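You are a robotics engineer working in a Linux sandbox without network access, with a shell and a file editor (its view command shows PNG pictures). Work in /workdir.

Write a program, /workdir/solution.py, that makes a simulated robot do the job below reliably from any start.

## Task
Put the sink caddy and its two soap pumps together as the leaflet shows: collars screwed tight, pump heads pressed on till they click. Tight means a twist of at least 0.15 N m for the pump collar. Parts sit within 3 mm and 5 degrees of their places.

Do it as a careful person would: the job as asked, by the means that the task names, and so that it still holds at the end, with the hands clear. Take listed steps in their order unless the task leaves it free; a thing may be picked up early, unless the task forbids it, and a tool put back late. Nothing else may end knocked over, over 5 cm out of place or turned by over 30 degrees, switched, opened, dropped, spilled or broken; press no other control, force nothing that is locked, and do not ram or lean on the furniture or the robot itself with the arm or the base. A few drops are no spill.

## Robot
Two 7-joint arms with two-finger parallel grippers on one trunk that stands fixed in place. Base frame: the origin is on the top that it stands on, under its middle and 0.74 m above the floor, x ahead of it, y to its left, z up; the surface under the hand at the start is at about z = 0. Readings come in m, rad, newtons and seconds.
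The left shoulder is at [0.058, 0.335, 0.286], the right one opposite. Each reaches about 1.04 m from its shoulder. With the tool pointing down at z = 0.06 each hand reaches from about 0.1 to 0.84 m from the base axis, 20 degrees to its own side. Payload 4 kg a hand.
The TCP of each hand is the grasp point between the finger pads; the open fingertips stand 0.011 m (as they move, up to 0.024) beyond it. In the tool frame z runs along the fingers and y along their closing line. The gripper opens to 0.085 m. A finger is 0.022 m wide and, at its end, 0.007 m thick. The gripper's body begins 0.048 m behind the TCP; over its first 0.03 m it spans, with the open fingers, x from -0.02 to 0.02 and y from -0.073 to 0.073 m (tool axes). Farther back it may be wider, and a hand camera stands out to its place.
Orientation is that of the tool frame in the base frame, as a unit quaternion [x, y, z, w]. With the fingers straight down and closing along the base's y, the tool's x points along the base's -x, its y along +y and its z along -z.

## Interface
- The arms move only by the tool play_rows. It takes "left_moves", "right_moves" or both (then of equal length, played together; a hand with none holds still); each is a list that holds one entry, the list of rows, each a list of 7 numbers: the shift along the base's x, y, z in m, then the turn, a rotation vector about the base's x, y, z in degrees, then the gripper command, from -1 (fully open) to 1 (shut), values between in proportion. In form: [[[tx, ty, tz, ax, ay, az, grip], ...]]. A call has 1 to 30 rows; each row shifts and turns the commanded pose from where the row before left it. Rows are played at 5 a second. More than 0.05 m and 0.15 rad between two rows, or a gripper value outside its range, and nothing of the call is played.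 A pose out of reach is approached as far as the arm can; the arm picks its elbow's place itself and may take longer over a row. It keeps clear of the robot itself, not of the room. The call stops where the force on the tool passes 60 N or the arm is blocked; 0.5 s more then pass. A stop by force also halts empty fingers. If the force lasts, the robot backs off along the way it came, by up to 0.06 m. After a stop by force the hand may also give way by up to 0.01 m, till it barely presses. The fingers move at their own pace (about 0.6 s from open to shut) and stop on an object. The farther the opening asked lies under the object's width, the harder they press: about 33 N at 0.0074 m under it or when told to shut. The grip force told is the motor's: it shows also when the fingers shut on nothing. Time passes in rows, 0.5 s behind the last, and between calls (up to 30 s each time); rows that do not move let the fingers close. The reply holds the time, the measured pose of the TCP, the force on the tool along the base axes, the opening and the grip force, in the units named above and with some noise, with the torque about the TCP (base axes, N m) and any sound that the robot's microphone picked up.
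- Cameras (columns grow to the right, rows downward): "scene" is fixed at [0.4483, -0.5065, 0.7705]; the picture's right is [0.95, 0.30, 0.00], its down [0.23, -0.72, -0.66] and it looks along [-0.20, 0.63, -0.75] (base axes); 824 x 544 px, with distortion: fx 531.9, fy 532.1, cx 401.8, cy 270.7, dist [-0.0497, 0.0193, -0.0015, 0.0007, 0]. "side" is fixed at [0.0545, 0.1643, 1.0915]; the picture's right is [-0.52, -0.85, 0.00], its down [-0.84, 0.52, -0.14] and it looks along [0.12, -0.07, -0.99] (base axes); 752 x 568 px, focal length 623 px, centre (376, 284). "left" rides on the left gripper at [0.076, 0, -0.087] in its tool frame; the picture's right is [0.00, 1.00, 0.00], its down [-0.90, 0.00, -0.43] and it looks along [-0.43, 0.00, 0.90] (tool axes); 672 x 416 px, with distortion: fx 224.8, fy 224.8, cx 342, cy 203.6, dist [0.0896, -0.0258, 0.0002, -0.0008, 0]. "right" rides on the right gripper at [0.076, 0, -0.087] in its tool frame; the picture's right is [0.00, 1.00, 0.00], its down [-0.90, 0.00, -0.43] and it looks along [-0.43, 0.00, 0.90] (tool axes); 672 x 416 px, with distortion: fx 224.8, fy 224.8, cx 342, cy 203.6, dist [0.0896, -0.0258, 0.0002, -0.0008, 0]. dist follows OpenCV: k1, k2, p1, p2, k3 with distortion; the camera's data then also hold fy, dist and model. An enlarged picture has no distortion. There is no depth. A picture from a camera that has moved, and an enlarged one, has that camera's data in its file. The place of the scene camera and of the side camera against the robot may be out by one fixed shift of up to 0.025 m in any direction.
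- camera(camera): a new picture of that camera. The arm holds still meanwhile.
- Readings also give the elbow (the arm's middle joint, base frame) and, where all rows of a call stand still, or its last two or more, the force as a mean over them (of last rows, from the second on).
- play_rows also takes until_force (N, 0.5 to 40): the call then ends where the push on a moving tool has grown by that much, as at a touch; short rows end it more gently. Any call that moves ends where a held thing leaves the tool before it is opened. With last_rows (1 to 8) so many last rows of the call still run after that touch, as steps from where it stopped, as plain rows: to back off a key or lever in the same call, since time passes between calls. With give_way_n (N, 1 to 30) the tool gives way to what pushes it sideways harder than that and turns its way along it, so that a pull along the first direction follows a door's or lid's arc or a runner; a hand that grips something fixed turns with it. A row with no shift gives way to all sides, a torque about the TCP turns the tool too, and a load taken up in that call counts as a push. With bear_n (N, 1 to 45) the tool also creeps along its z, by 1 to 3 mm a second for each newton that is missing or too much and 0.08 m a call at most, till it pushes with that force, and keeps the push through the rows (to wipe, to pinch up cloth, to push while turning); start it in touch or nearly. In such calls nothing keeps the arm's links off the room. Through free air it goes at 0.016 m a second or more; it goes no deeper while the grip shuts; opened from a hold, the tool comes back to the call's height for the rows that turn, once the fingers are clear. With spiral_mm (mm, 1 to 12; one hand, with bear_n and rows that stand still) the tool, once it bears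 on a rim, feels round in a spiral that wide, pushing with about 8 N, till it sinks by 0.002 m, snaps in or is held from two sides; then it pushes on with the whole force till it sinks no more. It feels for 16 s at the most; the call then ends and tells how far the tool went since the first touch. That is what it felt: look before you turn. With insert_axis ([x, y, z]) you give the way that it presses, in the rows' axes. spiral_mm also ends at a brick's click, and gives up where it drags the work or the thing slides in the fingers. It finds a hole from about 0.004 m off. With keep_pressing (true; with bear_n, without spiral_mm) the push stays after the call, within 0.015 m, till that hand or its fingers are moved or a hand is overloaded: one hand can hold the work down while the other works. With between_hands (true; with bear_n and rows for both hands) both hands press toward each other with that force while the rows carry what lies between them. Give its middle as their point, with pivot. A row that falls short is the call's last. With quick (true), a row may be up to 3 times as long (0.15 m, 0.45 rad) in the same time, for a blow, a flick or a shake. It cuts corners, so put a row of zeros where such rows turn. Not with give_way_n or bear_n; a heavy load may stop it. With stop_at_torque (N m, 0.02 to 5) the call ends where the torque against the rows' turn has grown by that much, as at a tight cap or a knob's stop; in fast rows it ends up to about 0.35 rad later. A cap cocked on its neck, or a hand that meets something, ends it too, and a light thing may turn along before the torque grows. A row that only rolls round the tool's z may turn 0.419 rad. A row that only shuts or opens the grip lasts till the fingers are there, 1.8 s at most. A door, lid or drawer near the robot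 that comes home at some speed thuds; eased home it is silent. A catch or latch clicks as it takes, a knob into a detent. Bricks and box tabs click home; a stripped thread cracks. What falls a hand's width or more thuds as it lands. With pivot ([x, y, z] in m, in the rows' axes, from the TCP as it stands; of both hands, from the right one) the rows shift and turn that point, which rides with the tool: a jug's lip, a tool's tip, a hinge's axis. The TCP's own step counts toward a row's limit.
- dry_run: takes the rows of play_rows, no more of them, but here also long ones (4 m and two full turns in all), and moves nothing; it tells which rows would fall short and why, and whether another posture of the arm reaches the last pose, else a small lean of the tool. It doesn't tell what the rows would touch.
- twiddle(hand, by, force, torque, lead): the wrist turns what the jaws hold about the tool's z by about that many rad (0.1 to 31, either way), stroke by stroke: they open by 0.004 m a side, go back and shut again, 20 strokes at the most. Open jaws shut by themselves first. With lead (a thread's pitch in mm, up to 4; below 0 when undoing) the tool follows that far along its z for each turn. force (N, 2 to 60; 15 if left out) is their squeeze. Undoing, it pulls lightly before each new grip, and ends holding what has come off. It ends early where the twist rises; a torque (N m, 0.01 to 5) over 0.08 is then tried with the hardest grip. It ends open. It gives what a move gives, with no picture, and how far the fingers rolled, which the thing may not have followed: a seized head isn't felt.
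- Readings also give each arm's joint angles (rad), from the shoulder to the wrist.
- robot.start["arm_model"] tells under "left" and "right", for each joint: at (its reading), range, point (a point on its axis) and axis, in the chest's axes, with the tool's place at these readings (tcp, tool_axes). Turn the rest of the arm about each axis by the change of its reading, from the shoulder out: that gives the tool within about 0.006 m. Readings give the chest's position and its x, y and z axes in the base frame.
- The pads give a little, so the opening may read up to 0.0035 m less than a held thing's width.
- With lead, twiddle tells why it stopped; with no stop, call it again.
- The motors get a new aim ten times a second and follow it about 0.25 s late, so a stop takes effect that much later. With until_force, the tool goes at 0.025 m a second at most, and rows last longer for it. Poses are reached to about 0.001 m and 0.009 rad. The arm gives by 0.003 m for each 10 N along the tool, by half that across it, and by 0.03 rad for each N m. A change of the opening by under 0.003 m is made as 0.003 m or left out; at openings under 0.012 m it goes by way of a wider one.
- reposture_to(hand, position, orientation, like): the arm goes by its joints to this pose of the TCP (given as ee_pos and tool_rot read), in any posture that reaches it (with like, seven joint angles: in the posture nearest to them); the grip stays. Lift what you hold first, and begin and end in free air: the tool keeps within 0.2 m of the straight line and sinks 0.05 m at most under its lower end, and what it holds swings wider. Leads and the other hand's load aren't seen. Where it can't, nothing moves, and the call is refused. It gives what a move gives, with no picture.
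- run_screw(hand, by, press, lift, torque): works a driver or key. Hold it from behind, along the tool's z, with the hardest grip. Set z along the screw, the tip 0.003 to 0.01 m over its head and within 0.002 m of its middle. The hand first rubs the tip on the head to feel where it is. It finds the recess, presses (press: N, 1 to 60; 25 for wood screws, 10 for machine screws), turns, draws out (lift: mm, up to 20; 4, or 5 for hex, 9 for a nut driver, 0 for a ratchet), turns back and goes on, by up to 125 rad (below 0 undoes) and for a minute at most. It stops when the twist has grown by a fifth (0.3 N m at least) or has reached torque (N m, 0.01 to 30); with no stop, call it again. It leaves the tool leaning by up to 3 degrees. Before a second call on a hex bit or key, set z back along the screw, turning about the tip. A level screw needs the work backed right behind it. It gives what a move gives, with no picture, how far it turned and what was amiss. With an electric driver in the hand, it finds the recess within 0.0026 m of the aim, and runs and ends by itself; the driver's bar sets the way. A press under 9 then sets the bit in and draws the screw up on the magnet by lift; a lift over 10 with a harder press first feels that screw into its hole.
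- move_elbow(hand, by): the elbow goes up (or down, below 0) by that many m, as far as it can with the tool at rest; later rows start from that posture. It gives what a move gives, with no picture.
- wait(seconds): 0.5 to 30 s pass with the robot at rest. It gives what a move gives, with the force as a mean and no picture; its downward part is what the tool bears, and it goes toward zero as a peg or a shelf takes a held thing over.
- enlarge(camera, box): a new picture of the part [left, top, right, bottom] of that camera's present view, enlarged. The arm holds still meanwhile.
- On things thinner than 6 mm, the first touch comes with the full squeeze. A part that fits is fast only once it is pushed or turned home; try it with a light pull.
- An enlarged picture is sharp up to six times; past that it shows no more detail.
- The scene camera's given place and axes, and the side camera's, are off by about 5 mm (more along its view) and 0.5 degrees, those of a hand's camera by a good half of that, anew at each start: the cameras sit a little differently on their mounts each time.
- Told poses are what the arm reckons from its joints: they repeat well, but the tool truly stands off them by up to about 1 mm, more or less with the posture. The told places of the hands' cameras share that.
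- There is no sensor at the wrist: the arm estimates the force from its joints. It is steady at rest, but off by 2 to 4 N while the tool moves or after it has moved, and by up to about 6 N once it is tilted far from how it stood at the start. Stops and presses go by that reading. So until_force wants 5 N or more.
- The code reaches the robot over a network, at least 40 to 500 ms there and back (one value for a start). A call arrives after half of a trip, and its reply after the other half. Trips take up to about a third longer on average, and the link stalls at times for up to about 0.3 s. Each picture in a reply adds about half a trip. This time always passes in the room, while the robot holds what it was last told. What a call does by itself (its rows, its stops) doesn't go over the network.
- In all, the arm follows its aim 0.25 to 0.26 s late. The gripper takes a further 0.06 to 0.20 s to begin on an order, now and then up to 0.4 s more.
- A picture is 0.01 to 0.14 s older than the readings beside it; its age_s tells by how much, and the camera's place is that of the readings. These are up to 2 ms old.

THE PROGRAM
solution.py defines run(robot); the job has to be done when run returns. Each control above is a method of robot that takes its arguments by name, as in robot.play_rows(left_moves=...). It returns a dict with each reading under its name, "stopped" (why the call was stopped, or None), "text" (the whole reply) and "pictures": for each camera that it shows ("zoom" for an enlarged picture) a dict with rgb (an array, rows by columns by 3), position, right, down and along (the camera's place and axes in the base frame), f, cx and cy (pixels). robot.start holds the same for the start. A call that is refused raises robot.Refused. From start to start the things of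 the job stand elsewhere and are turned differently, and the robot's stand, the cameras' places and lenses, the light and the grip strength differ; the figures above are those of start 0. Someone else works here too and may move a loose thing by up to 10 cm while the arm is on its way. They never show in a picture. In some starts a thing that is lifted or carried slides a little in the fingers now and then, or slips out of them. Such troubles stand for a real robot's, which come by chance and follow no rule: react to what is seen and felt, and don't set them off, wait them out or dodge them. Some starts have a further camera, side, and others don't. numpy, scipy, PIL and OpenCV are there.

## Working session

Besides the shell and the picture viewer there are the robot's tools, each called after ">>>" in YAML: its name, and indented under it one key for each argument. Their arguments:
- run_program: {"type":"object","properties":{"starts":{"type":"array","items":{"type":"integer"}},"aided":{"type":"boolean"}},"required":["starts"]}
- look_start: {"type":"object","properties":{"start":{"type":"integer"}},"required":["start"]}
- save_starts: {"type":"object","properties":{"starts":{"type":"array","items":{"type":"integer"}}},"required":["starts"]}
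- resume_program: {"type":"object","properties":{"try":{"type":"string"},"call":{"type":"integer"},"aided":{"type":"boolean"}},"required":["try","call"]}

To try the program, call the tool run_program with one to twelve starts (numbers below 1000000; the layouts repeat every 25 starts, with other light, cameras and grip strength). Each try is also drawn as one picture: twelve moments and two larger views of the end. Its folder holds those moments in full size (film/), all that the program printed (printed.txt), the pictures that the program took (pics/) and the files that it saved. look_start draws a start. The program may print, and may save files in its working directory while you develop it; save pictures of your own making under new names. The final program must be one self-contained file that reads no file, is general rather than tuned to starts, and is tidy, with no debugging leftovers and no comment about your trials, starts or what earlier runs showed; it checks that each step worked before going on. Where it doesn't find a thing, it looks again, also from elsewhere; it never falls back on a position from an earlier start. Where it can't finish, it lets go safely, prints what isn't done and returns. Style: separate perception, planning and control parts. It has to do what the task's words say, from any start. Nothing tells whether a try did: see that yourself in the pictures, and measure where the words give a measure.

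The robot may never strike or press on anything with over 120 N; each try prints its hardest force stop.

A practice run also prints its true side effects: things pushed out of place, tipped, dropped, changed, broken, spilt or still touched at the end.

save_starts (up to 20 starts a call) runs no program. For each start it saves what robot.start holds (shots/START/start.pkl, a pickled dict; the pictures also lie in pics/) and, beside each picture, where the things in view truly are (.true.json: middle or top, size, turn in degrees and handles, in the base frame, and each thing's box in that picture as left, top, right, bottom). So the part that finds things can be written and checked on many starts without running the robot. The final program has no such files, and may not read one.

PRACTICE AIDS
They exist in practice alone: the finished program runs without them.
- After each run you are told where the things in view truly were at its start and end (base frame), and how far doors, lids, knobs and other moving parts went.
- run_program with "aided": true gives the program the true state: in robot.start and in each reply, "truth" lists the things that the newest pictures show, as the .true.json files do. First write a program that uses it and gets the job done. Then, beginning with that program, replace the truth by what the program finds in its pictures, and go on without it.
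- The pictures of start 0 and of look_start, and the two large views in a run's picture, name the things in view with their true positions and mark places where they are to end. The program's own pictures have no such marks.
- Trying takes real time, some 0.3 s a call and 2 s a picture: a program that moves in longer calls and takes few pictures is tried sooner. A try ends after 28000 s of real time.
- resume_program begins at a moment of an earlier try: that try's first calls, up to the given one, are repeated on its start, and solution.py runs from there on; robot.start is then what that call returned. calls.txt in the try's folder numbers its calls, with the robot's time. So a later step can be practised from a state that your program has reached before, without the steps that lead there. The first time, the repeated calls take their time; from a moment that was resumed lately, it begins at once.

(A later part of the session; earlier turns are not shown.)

View /workdir/tmp/m1.png

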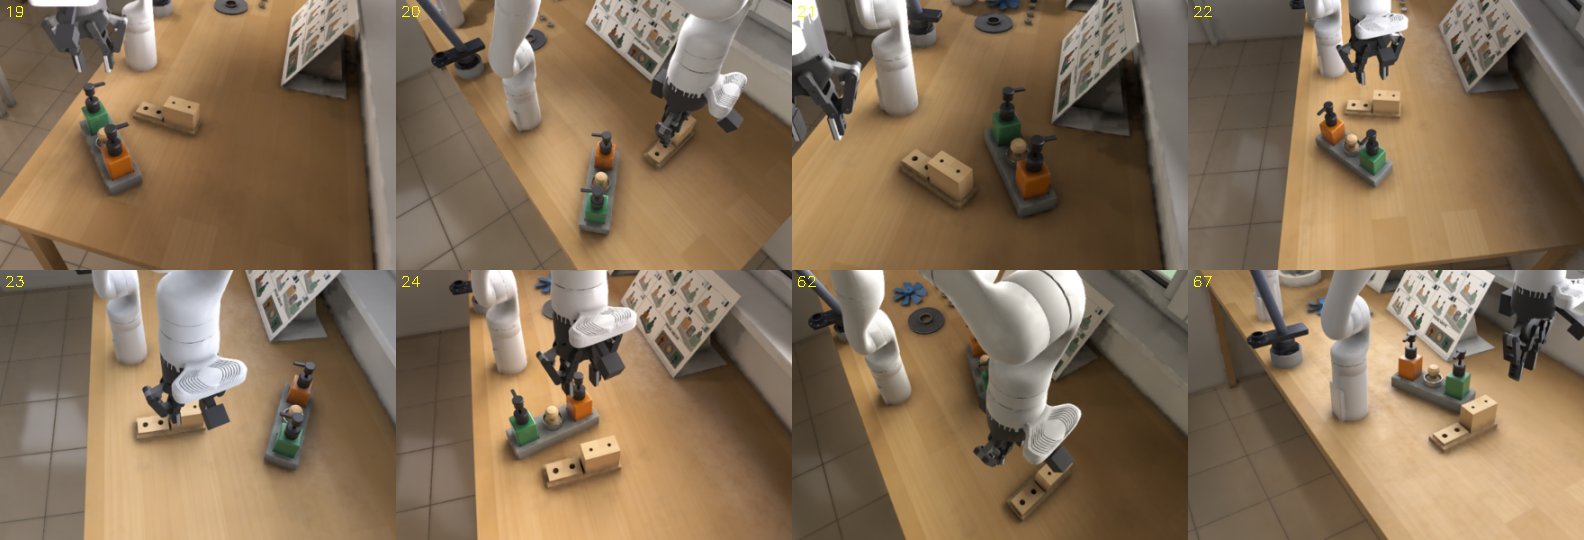

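>>> run_program:
  starts: [203,205,208,213,214,215,216,218]

```text
start 203: the program ran to its end; ended at 1423 s after 814 calls; force stops 0; side effects: none; picture: runs/032_start203/film.png
truly, at the start (base frame, m): sink caddy middle [0.178, 0.095, 0.018], turned -139.0 degrees; amber soap bottle middle [0.274, 0.028, 0.052], turned -159.0 degrees; pump barrel middle [0.102, -0.218, 0.072], turned 135.0 degrees; pump spring middle [0.297, 0.262, 0.013], turned 130.0 degrees; pump plunger middle [0.038, -0.155, 0.041], turned 135.0 degrees; green soap bottle middle [-0.141, 0.018, 0.052], turned 85.0 degrees; pump barrel middle [0.071, -0.187, 0.072], turned 135.0 degrees; pump spring middle [0.135, -0.124, 0.013], turned -89.0 degrees; pump plunger middle [0.01, -0.127, 0.041], turned 135.0 degrees; brush cup middle [0.171, 0.258, 0.024], turned 63.0 degrees; pot brush middle [0.515, 0.256, 0.041], turned 94.0 degrees; pump collar middle [0.377, 0.221, 0.015], turned 112.0 degrees; pump head middle [0.286, -0.136, 0.012], turned -92.0 degrees; pump collar middle [0.054, 0.114, 0.015], turned 164.0 degrees; pump head middle [0.213, -0.045, 0.012], turned -155.0 degrees; leaflet middle [0.54, -0.003, 0.133], turned -143.0 degrees
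truly, at the end (base frame, m): sink caddy middle [-0.2, -0.15, 0.018], turned 165.0 degrees; amber soap bottle middle [-0.127, -0.17, 0.06], turned -104.0 degrees; pump barrel middle [-0.274, -0.13, 0.071], turned -175.0 degrees; pump spring middle [-0.126, -0.17, 0.095], turned -30.0 degrees; pump plunger middle [-0.274, -0.13, 0.135], turned 166.0 degrees; green soap bottle middle [-0.274, -0.13, 0.06], turned 75.0 degrees; pump barrel middle [-0.126, -0.17, 0.071], turned 96.0 degrees; pump spring middle [-0.275, -0.13, 0.095], turned 44.0 degrees; pump plunger middle [-0.127, -0.17, 0.135], turned 162.0 degrees; brush cup middle [-0.2, -0.15, 0.032], turned -113.0 degrees; pot brush middle [-0.201, -0.15, 0.053], turned 149.0 degrees; pump collar middle [-0.127, -0.17, 0.114], turned -47.0 degrees; pump head middle [-0.271, -0.117, 0.161], turned 165.0 degrees; pump collar middle [-0.274, -0.13, 0.114], turned 152.0 degrees; pump head middle [-0.123, -0.157, 0.161], turned 164.0 degrees
Setback: the right arm has no free way there.
Setback: the right arm has no free way there.
Setback: the fingers met something beside the cup.
Setback: the cup is not where it was.
Setback: the right arm has no free way there.
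Setback: the right arm has no free way there.
All steps are done.

start 205: the program ran to its end; ended at 1198 s after 782 calls; force stops 0; side effects: none; picture: runs/032_start205/film.png
truly, at the start (base frame, m): sink caddy middle [0.316, 0.165, 0.018], turned -127.0 degrees; amber soap bottle middle [0.208, -0.031, 0.052], turned 114.0 degrees; pump barrel middle [0.158, -0.162, 0.072], turned 134.0 degrees; pump spring middle [0.522, 0.351, 0.013], turned -12.0 degrees; pump plunger middle [0.095, -0.097, 0.041], turned 134.0 degrees; green soap bottle middle [0.001, 0.112, 0.052], turned 110.0 degrees; pump barrel middle [0.127, -0.13, 0.072], turned 134.0 degrees; pump spring middle [-0.085, 0.128, 0.013], turned -31.0 degrees; pump plunger middle [0.067, -0.069, 0.041], turned 134.0 degrees; brush cup middle [0.607, 0.276, 0.024], turned -174.0 degrees; pot brush middle [0.239, 0.443, 0.041], turned -83.0 degrees; pump collar middle [0.113, 0.226, 0.015], turned -45.0 degrees; pump head middle [0.206, 0.193, 0.012], turned -21.0 degrees; pump collar middle [0.03, -0.175, 0.015], turned 169.0 degrees; pump head middle [-0.259, 0.007, 0.012], turned -80.0 degrees; grease filter middle [0.552, 0.46, 0.009], turned 135.0 degrees
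truly, at the end (base frame, m): sink caddy middle [0.316, 0.165, 0.018], turned -127.0 degrees; amber soap bottle middle [0.27, 0.105, 0.06], turned 142.0 degrees; pump barrel middle [0.362, 0.226, 0.071], turned -179.0 degrees; pump spring middle [0.27, 0.104, 0.095], turned -18.0 degrees; pump plunger middle [0.27, 0.104, 0.135], turned 132.0 degrees; green soap bottle middle [0.362, 0.226, 0.06], turned 141.0 degrees; pump barrel middle [0.269, 0.104, 0.071], turned -120.0 degrees; pump plunger middle [0.362, 0.226, 0.135], turned 134.0 degrees; brush cup middle [0.317, 0.165, 0.032], turned 119.0 degrees; pot brush middle [0.318, 0.164, 0.053], turned 149.0 degrees; pump collar middle [0.362, 0.226, 0.114], turned -74.0 degrees; pump head middle [0.281, 0.095, 0.161], turned 52.0 degrees; pump collar middle [0.27, 0.105, 0.114], turned 104.0 degrees; pump head middle [0.373, 0.218, 0.161], turned 53.0 degrees
Setback: the spring slipped out of the right hand.
Setback: the collar is not where it was.
All steps are done.

start 208: the program ran to its end; ended at 1486 s after 854 calls; force stops 0; side effects: none; picture: runs/032_start208/film.png
truly, at the start (base frame, m): sink caddy middle [0.157, -0.015, 0.018], turned 92.0 degrees; amber soap bottle middle [0.29, -0.244, 0.052], turned -121.0 degrees; pump barrel middle [0.274, -0.47, 0.072], turned 170.0 degrees; pump spring middle [0.176, -0.188, 0.013], turned -165.0 degrees; pump plunger middle [0.185, -0.454, 0.041], turned 170.0 degrees; green soap bottle middle [0.393, -0.616, 0.052], turned 112.0 degrees; pump barrel middle [0.23, -0.462, 0.072], turned 170.0 degrees; pump spring middle [0.148, -0.542, 0.013], turned -74.0 degrees; pump plunger middle [0.146, -0.448, 0.041], turned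 170.0 degrees; brush cup middle [0.298, 0.039, 0.024], turned -107.0 degrees; pot brush middle [0.381, -0.174, 0.041], turned -138.0 degrees; pump collar middle [0.371, -0.324, 0.015], turned -137.0 degrees; pump head middle [0.469, -0.381, 0.012], turned 147.0 degrees; pump collar middle [0.277, -0.144, 0.015], turned -87.0 degrees; pump head middle [0.505, -0.486, 0.012], turned 25.0 degrees; leaflet middle [0.553, 0.048, 0.133], turned -92.0 degrees
truly, at the end (base frame, m): sink caddy middle [0.157, -0.015, 0.018], turned 92.0 degrees; amber soap bottle middle [0.155, 0.061, 0.06], turned -178.0 degrees; pump barrel middle [0.155, 0.06, 0.071], turned 174.0 degrees; pump spring middle [0.155, 0.059, 0.095], turned -153.0 degrees; pump plunger middle [0.159, -0.091, 0.135], turned -156.0 degrees; green soap bottle middle [0.16, -0.091, 0.06], turned -88.0 degrees; pump barrel middle [0.16, -0.091, 0.071], turned -109.0 degrees; pump plunger middle [0.155, 0.06, 0.135], turned 171.0 degrees; brush cup middle [0.156, -0.015, 0.032], turned -1.0 degrees; pot brush middle [0.156, -0.015, 0.053], turned -136.0 degrees; pump collar middle [0.155, 0.061, 0.114], turned -148.0 degrees; pump head middle [0.141, 0.06, 0.161], turned -88.0 degrees; pump collar middle [0.16, -0.091, 0.114], turned -98.0 degrees; pump head middle [0.146, -0.092, 0.161], turned -88.0 degrees; fan housing middle [0.29, 0.718, 0.042], turned -90.0 degrees
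Setback: the head slipped out of the right hand.
Setback: the head is not where it was.
Setback: the cup slipped out of the left hand.
All steps are done.

start 213: the program ran to its end; ended at 1474 s after 743 calls; force stops 0; side effects: none; picture: runs/032_start213/film.png
truly, at the start (base frame, m): sink caddy middle [0.122, -0.041, 0.018], turned 84.0 degrees; amber soap bottle middle [0.49, -0.302, 0.052], turned 168.0 degrees; pump barrel middle [0.281, -0.403, 0.072], turned -176.0 degrees; pump spring middle [0.234, 0.13, 0.013], turned -80.0 degrees; pump plunger middle [0.191, -0.409, 0.041], turned -176.0 degrees; green soap bottle middle [0.359, -0.484, 0.052], turned 22.0 degrees; pump barrel middle [0.237, -0.406, 0.072], turned -176.0 degrees; pump spring middle [0.196, -0.287, 0.013], turned -2.0 degrees; pump plunger middle [0.151, -0.411, 0.041], turned -176.0 degrees; brush cup middle [0.217, -0.113, 0.024], turned 87.0 degrees; pot brush middle [0.347, -0.158, 0.041], turned 7.0 degrees; pump collar middle [0.473, -0.227, 0.015], turned 56.0 degrees; pump head middle [0.378, -0.236, 0.012], turned -4.0 degrees; pump collar middle [0.151, -0.54, 0.015], turned 64.0 degrees; pump head middle [0.216, -0.644, 0.012], turned -84.0 degrees; leaflet middle [0.547, 0.128, 0.133], turned -95.0 degrees
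truly, at the end (base frame, m): sink caddy middle [0.122, -0.041, 0.018], turned 84.0 degrees; amber soap bottle middle [0.13, 0.035, 0.06], turned 82.0 degrees; pump barrel middle [0.13, 0.035, 0.071], turned -167.0 degrees; pump spring middle [0.13, 0.035, 0.095], turned -74.0 degrees; pump plunger middle [0.114, -0.117, 0.135], turned -139.0 degrees; green soap bottle middle [0.114, -0.117, 0.06], turned 85.0 degrees; pump barrel middle [0.114, -0.117, 0.071], turned 115.0 degrees; pump spring middle [0.114, -0.117, 0.095], turned -28.0 degrees; pump plunger middle [0.13, 0.035, 0.135], turned 135.0 degrees; brush cup middle [0.123, -0.041, 0.032], turned 68.0 degrees; pot brush middle [0.123, -0.042, 0.053], turned -106.0 degrees; pump collar middle [0.13, 0.035, 0.114], turned 48.0 degrees; pump head middle [0.1, -0.115, 0.161], turned -96.0 degrees; pump collar middle [0.114, -0.117, 0.114], turned 137.0 degrees; pump head middle [0.116, 0.037, 0.161], turned -97.0 degrees; fan housing middle [0.29, 0.818, 0.042], turned -90.0 degrees
Setback: the brush slipped out of the left hand.
All steps are done.

start 214: the program ran to its end; ended at 1276 s after 685 calls; force stops 0; side effects: none; picture: runs/032_start214/film.png
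truly, at the start (base frame, m): sink caddy middle [0.275, 0.176, 0.018], turned -89.0 degrees; amber soap bottle middle [0.444, -0.045, 0.052], turned -65.0 degrees; pump barrel middle [0.261, -0.226, 0.072], turned 168.0 degrees; pump spring middle [0.326, 0.408, 0.013], turned -34.0 degrees; pump plunger middle [0.173, -0.207, 0.041], turned 168.0 degrees; green soap bottle middle [0.401, -0.437, 0.052], turned 114.0 degrees; pump barrel middle [0.218, -0.217, 0.072], turned 168.0 degrees; pump spring middle [0.184, -0.323, 0.013], turned -60.0 degrees; pump plunger middle [0.134, -0.199, 0.041], turned 168.0 degrees; brush cup middle [0.158, 0.15, 0.024], turned -57.0 degrees; pot brush middle [0.407, 0.079, 0.041], turned 142.0 degrees; pump collar middle [0.184, 0.345, 0.015], turned -127.0 degrees; pump head middle [0.197, 0.012, 0.012], turned 46.0 degrees; pump collar middle [0.304, -0.313, 0.015], turned -61.0 degrees; pump head middle [0.283, -0.444, 0.012], turned -1.0 degrees; thumb nut middle [0.385, 0.546, 0.008], turned 180.0 degrees
truly, at the end (base frame, m): sink caddy middle [0.275, 0.176, 0.018], turned -89.0 degrees; amber soap bottle middle [0.273, 0.252, 0.06], turned 2.0 degrees; pump barrel middle [0.274, 0.252, 0.071], turned 133.0 degrees; pump spring middle [0.273, 0.252, 0.095], turned -83.0 degrees; pump plunger middle [0.277, 0.101, 0.135], turned 171.0 degrees; green soap bottle middle [0.277, 0.101, 0.06], turned 92.0 degrees; pump barrel middle [0.277, 0.101, 0.071], turned 171.0 degrees; pump spring middle [0.277, 0.102, 0.095], turned -57.0 degrees; pump plunger middle [0.273, 0.252, 0.135], turned 173.0 degrees; brush cup middle [0.275, 0.177, 0.032], turned -128.0 degrees; pot brush middle [0.275, 0.176, 0.053], turned 143.0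 degrees; pump collar middle [0.277, 0.101, 0.114], turned -133.0 degrees; pump head middle [0.26, 0.252, 0.161], turned -88.0 degrees; pump collar middle [0.273, 0.252, 0.114], turned -178.0 degrees; pump head middle [0.263, 0.101, 0.161], turned -89.0 degrees; impeller middle [0.264, 0.69, 0.013], turned 180.0 degrees
All steps are done.

start 215: the program ran to its end; ended at 1065 s after 706 calls; force stops 0; side effects: none; picture: runs/032_start215/film.png
truly, at the start (base frame, m): sink caddy middle [0.196, -0.532, 0.018], turned -85.0 degrees; amber soap bottle middle [0.341, -0.455, 0.052], turned 49.0 degrees; pump barrel middle [0.402, -0.819, 0.072], turned 173.0 degrees; pump spring middle [0.45, -0.383, 0.013], turned -129.0 degrees; pump plunger middle [0.313, -0.808, 0.041], turned 173.0 degrees; green soap bottle middle [0.184, -0.777, 0.052], turned 11.0 degrees; pump barrel middle [0.358, -0.814, 0.072], turned 173.0 degrees; pump spring middle [0.423, -0.611, 0.013], turned 14.0 degrees; pump plunger middle [0.273, -0.802, 0.041], turned 173.0 degrees; brush cup middle [0.272, -0.226, 0.024], turned -75.0 degrees; pot brush middle [0.32, -0.537, 0.041], turned 150.0 degrees; pump collar middle [0.392, -0.375, 0.015], turned -114.0 degrees; pump head middle [0.252, -0.339, 0.012], turned -74.0 degrees; pump collar middle [0.385, -1.002, 0.015], turned -81.0 degrees; pump head middle [0.364, -0.651, 0.012], turned 18.0 degrees; thumb nut middle [0.385, -0.054, 0.008], turned 180.0 degrees
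truly, at the end (base frame, m): sink caddy middle [0.161, -0.65, 0.018], turned -15.0 degrees; amber soap bottle middle [0.088, -0.631, 0.06], turned -13.0 degrees; pump barrel middle [0.235, -0.671, 0.071], turned 176.0 degrees; pump spring middle [0.235, -0.67, 0.095], turned -102.0 degrees; pump plunger middle [0.234, -0.67, 0.135], turned 175.0 degrees; green soap bottle middle [0.234, -0.67, 0.06], turned -14.0 degrees; pump barrel middle [0.088, -0.631, 0.071], turned 178.0 degrees; pump spring middle [0.088, -0.631, 0.095], turned 8.0 degrees; pump plunger middle [0.088, -0.631, 0.135], turned 178.0 degrees; brush cup middle [0.161, -0.649, 0.032], turned 32.0 degrees; pot brush middle [0.162, -0.649, 0.053], turned 145.0 degrees; pump collar middle [0.088, -0.631, 0.114], turned -119.0 degrees; pump head middle [0.231, -0.684, 0.161], turned -15.0 degrees; pump collar middle [0.234, -0.67, 0.114], turned 3.0 degrees; pump head middle [0.084, -0.644, 0.161], turned -15.0 degrees; drip stand middle [0.337, -0.811, 0.038], turned -98.0 degrees
All steps are done.

start 216: the program ran to its end; ended at 931 s after 526 calls; force stops 0; side effects: none; picture: runs/032_start216/film.png
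truly, at the start (base frame, m): sink caddy middle [0.234, -0.405, 0.018], turned 80.0 degrees; amber soap bottle middle [0.474, -0.498, 0.052], turned -16.0 degrees; pump barrel middle [0.311, -0.634, 0.072], turned -164.0 degrees; pump spring middle [0.216, -0.219, 0.013], turned -151.0 degrees; pump plunger middle [0.225, -0.658, 0.041], turned -164.0 degrees; green soap bottle middle [0.378, -0.777, 0.052], turned -57.0 degrees; pump barrel middle [0.269, -0.646, 0.072], turned -164.0 degrees; pump spring middle [0.227, -0.797, 0.013], turned 29.0 degrees; pump plunger middle [0.186, -0.669, 0.041], turned -164.0 degrees; brush cup middle [0.15, -0.128, 0.024], turned 160.0 degrees; pot brush middle [0.295, -0.189, 0.041], turned 131.0 degrees; pump collar middle [0.459, -0.298, 0.015], turned -7.0 degrees; pump head middle [0.346, -0.275, 0.012], turned 179.0 degrees; pump collar middle [0.381, -0.48, 0.015], turned -100.0 degrees; pump head middle [0.382, -0.529, 0.012], turned 92.0 degrees; drip stand middle [0.248, -0.652, 0.038], turned -74.0 degrees
truly, at the end (base frame, m): sink caddy middle [0.1, -0.791, 0.018], turned 105.0 degrees; amber soap bottle middle [0.12, -0.864, 0.06], turned 16.0 degrees; pump barrel middle [0.12, -0.864, 0.071], turned -143.0 degrees; pump spring middle [0.121, -0.864, 0.095], turned -142.0 degrees; pump plunger middle [0.08, -0.719, 0.135], turned -166.0 degrees; green soap bottle middle [0.08, -0.717, 0.06], turned -75.0 degrees; pump barrel middle [0.08, -0.718, 0.072], turned -164.0 degrees; pump spring middle [0.08, -0.718, 0.095], turned -164.0 degrees; pump plunger middle [0.121, -0.864, 0.135], turned -161.0 degrees; brush cup middle [0.15, -0.128, 0.024], turned 160.0 degrees; pot brush middle [0.295, -0.189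, 0.041], turned 131.0 degrees; pump collar middle [0.72, -0.58, 0.015], turned 59.0 degrees; pump head middle [0.346, -0.275, 0.012], turned 179.0 degrees; pump collar middle [0.12, -0.864, 0.114], turned 22.0 degrees; pump head middle [0.382, -0.529, 0.012], turned 92.0 degrees; drip stand middle [0.248, -0.652, 0.038], turned -74.0 degrees
Setback: the spring slipped out of the right hand.
Setback: the collar slipped out of the right hand.
Setback: the collar slipped out of the right hand.
Setback: no hand can get at the collar for the green bottle.
Setback: no hand can get at the collar for the green bottle.
Setback: no hand can get at the collar for the green bottle.
Cannot go on: too many setbacks.
Not done: collar for the green bottle, head for the amber bottle, head for the green bottle, cup, brush

start 218: the program ran to its end; ended at 1069 s after 703 calls; force stops 0; side effects: none; picture: runs/032_start218/film.png
truly, at the start (base frame, m): sink caddy middle [0.261, -0.366, 0.018], turned -86.0 degrees; amber soap bottle middle [0.462, -0.373, 0.052], turned 50.0 degrees; pump barrel middle [0.364, -0.666, 0.072], turned 178.0 degrees; pump spring middle [0.163, -0.311, 0.013], turned 81.0 degrees; pump plunger middle [0.274, -0.664, 0.041], turned 178.0 degrees; green soap bottle middle [0.071, -0.761, 0.052], turned 40.0 degrees; pump barrel middle [0.32, -0.665, 0.072], turned 178.0 degrees; pump spring middle [0.37, -0.818, 0.013], turned 150.0 degrees; pump plunger middle [0.234, -0.663, 0.041], turned 178.0 degrees; brush cup middle [0.254, -0.126, 0.024], turned 161.0 degrees; pot brush middle [0.139, -0.425, 0.041], turned 108.0 degrees; pump collar middle [0.169, -0.514, 0.015], turned 85.0 degrees; pump head middle [0.36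, -0.433, 0.012], turned 155.0 degrees; pump collar middle [0.14, -0.578, 0.015], turned 156.0 degrees; pump head middle [0.225, -0.744, 0.012], turned -74.0 degrees; leaflet middle [0.623, -0.177, 0.133], turned -90.0 degrees
truly, at the end (base frame, m): sink caddy middle [0.356, -0.548, 0.018], turned -1.0 degrees; amber soap bottle middle [0.28, -0.548, 0.06], turned 89.0 degrees; pump barrel middle [0.281, -0.548, 0.071], turned -180.0 degrees; pump plunger middle [0.433, -0.549, 0.135], turned 180.0 degrees; green soap bottle middle [0.433, -0.549, 0.06], turned 0.0 degrees; pump barrel middle [0.434, -0.549, 0.071], turned -177.0 degrees; pump spring middle [0.281, -0.548, 0.095], turned 154.0 degrees; brush cup middle [0.357, -0.549, 0.032], turned -63.0 degrees; pot brush middle [0.357, -0.549, 0.053], turned 168.0 degrees; pump collar middle [0.433, -0.549, 0.114], turned 73.0 degrees; pump head middle [0.433, -0.563, 0.161], turned 0.0 degrees; pump collar middle [0.28, -0.548, 0.114], turned 145.0 degrees; pump head middle [0.281, -0.562, 0.161], turned 1.0 degrees; fan grille middle [0.294, 0.752, 0.015], turned -75.0 degrees; drip stand middle [0.298, -0.664, 0.038], turned -92.0 degrees; fan housing middle [0.29, 0.518, 0.042], turned -90.0 degrees
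Setback: the amber bottle slipped out of the right hand.
All steps are done.
```

View /workdir/runs/032_start216/film.png

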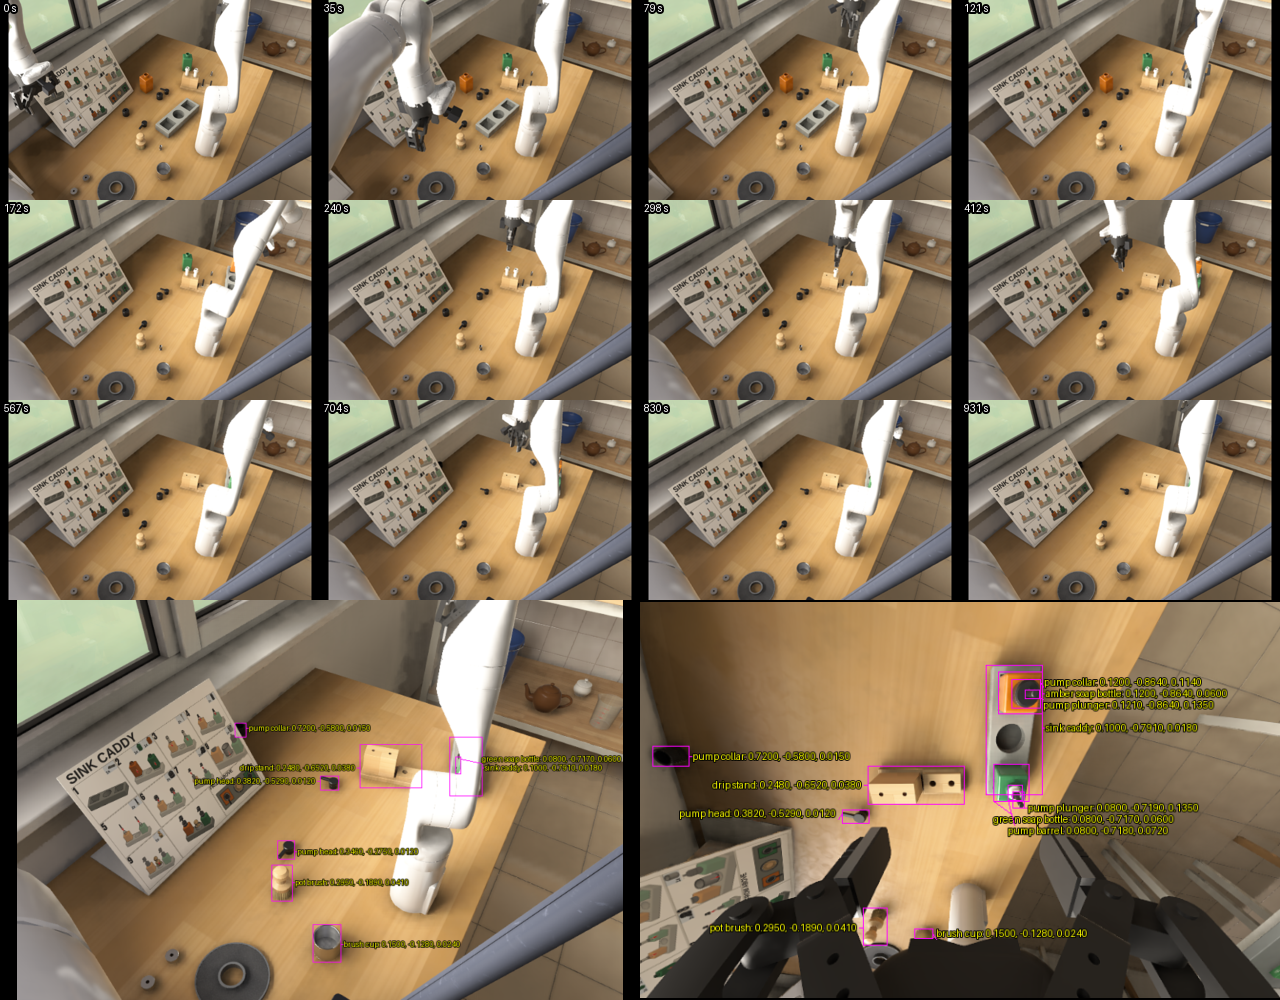

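```bash
cd /workdir; ls runs/032_start216/pics/*.png | tail -36 | xargs -n1 basename | tr '\n' ' '; cat dev/sim_wall.py
```

```text
440_zoom.png 441_zoom.png 443_right.png 445_zoom.png 446_zoom.png 447_zoom.png 448_zoom.png 449_zoom.png 451_right.png 453_zoom.png 458_zoom.png 461_zoom.png 472_right.png 473_zoom.png 474_zoom.png 479_zoom.png 482_zoom.png 495_zoom.png 496_zoom.png 500_zoom.png 501_zoom.png 502_zoom.png 514_zoom.png 521_zoom.png 524_zoom.png 565_zoom.png 568_right.png 569_zoom.png 570_zoom.png 571_zoom.png 572_zoom.png 573_zoom.png 575_right.png 577_zoom.png 578_right.png 579_zoom.png from sim import *
import sys
def closer(by):
    def change(job):
        room = job.world.room; room.wall = (room.wall[0], room.wall[1] - by)
    return change
by = float(sys.argv[1])
for k in map(int, sys.argv[2:]): simulate(k, closer(by))
```

```bash
cd /workdir && cmp solution.py tmp/solution_031.py && echo identical && python3 -m py_compile solution.py && echo compiles && wc -l solution.py && grep -nE "open\(|imread|imwrite|pickle|np\.load|np\.save|truth|TODO|debug|start [0-9]+" solution.py | head -20; head -40 solution.py
```

```text
identical
compiles
3000 solution.py
"""Puts the sink caddy and its two soap pumps together.

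Perception finds the parts by colour in the hand cameras' wide pictures, fits their shapes to the edges in enlarged
ones, and maps whatever else stands on the table. Planning chooses views, grasps, paths and the caddy's place.
Control guides each part in by sight and touch. The job goes through the leaflet's steps, checks each of them, and
looks again for any part that has been moved or has slipped.
"""

import contextlib
import copy
import functools
import itertools
import math

import cv2
import numpy as np
from scipy import ndimage, spatial
from scipy.sparse import csgraph
from scipy.spatial.transform import Rotation


# ======================================================================================
# Geometry
# ======================================================================================

UP = np.array([0.0, 0.0, 1.0])
FINGERS_DOWN = np.diag([-1.0, 1.0, -1.0])


def turn(axis, angle):
    """Rotation matrices about one axis by one angle or by an array of angles."""
    return Rotation.from_rotvec(np.multiply.outer(angle, np.asarray(axis, float))).as_matrix()


def heading(angle):
    return np.array([math.cos(angle), math.sin(angle), 0.0])


def circle(count):
    """So many angles at even steps round a full turn."""
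```

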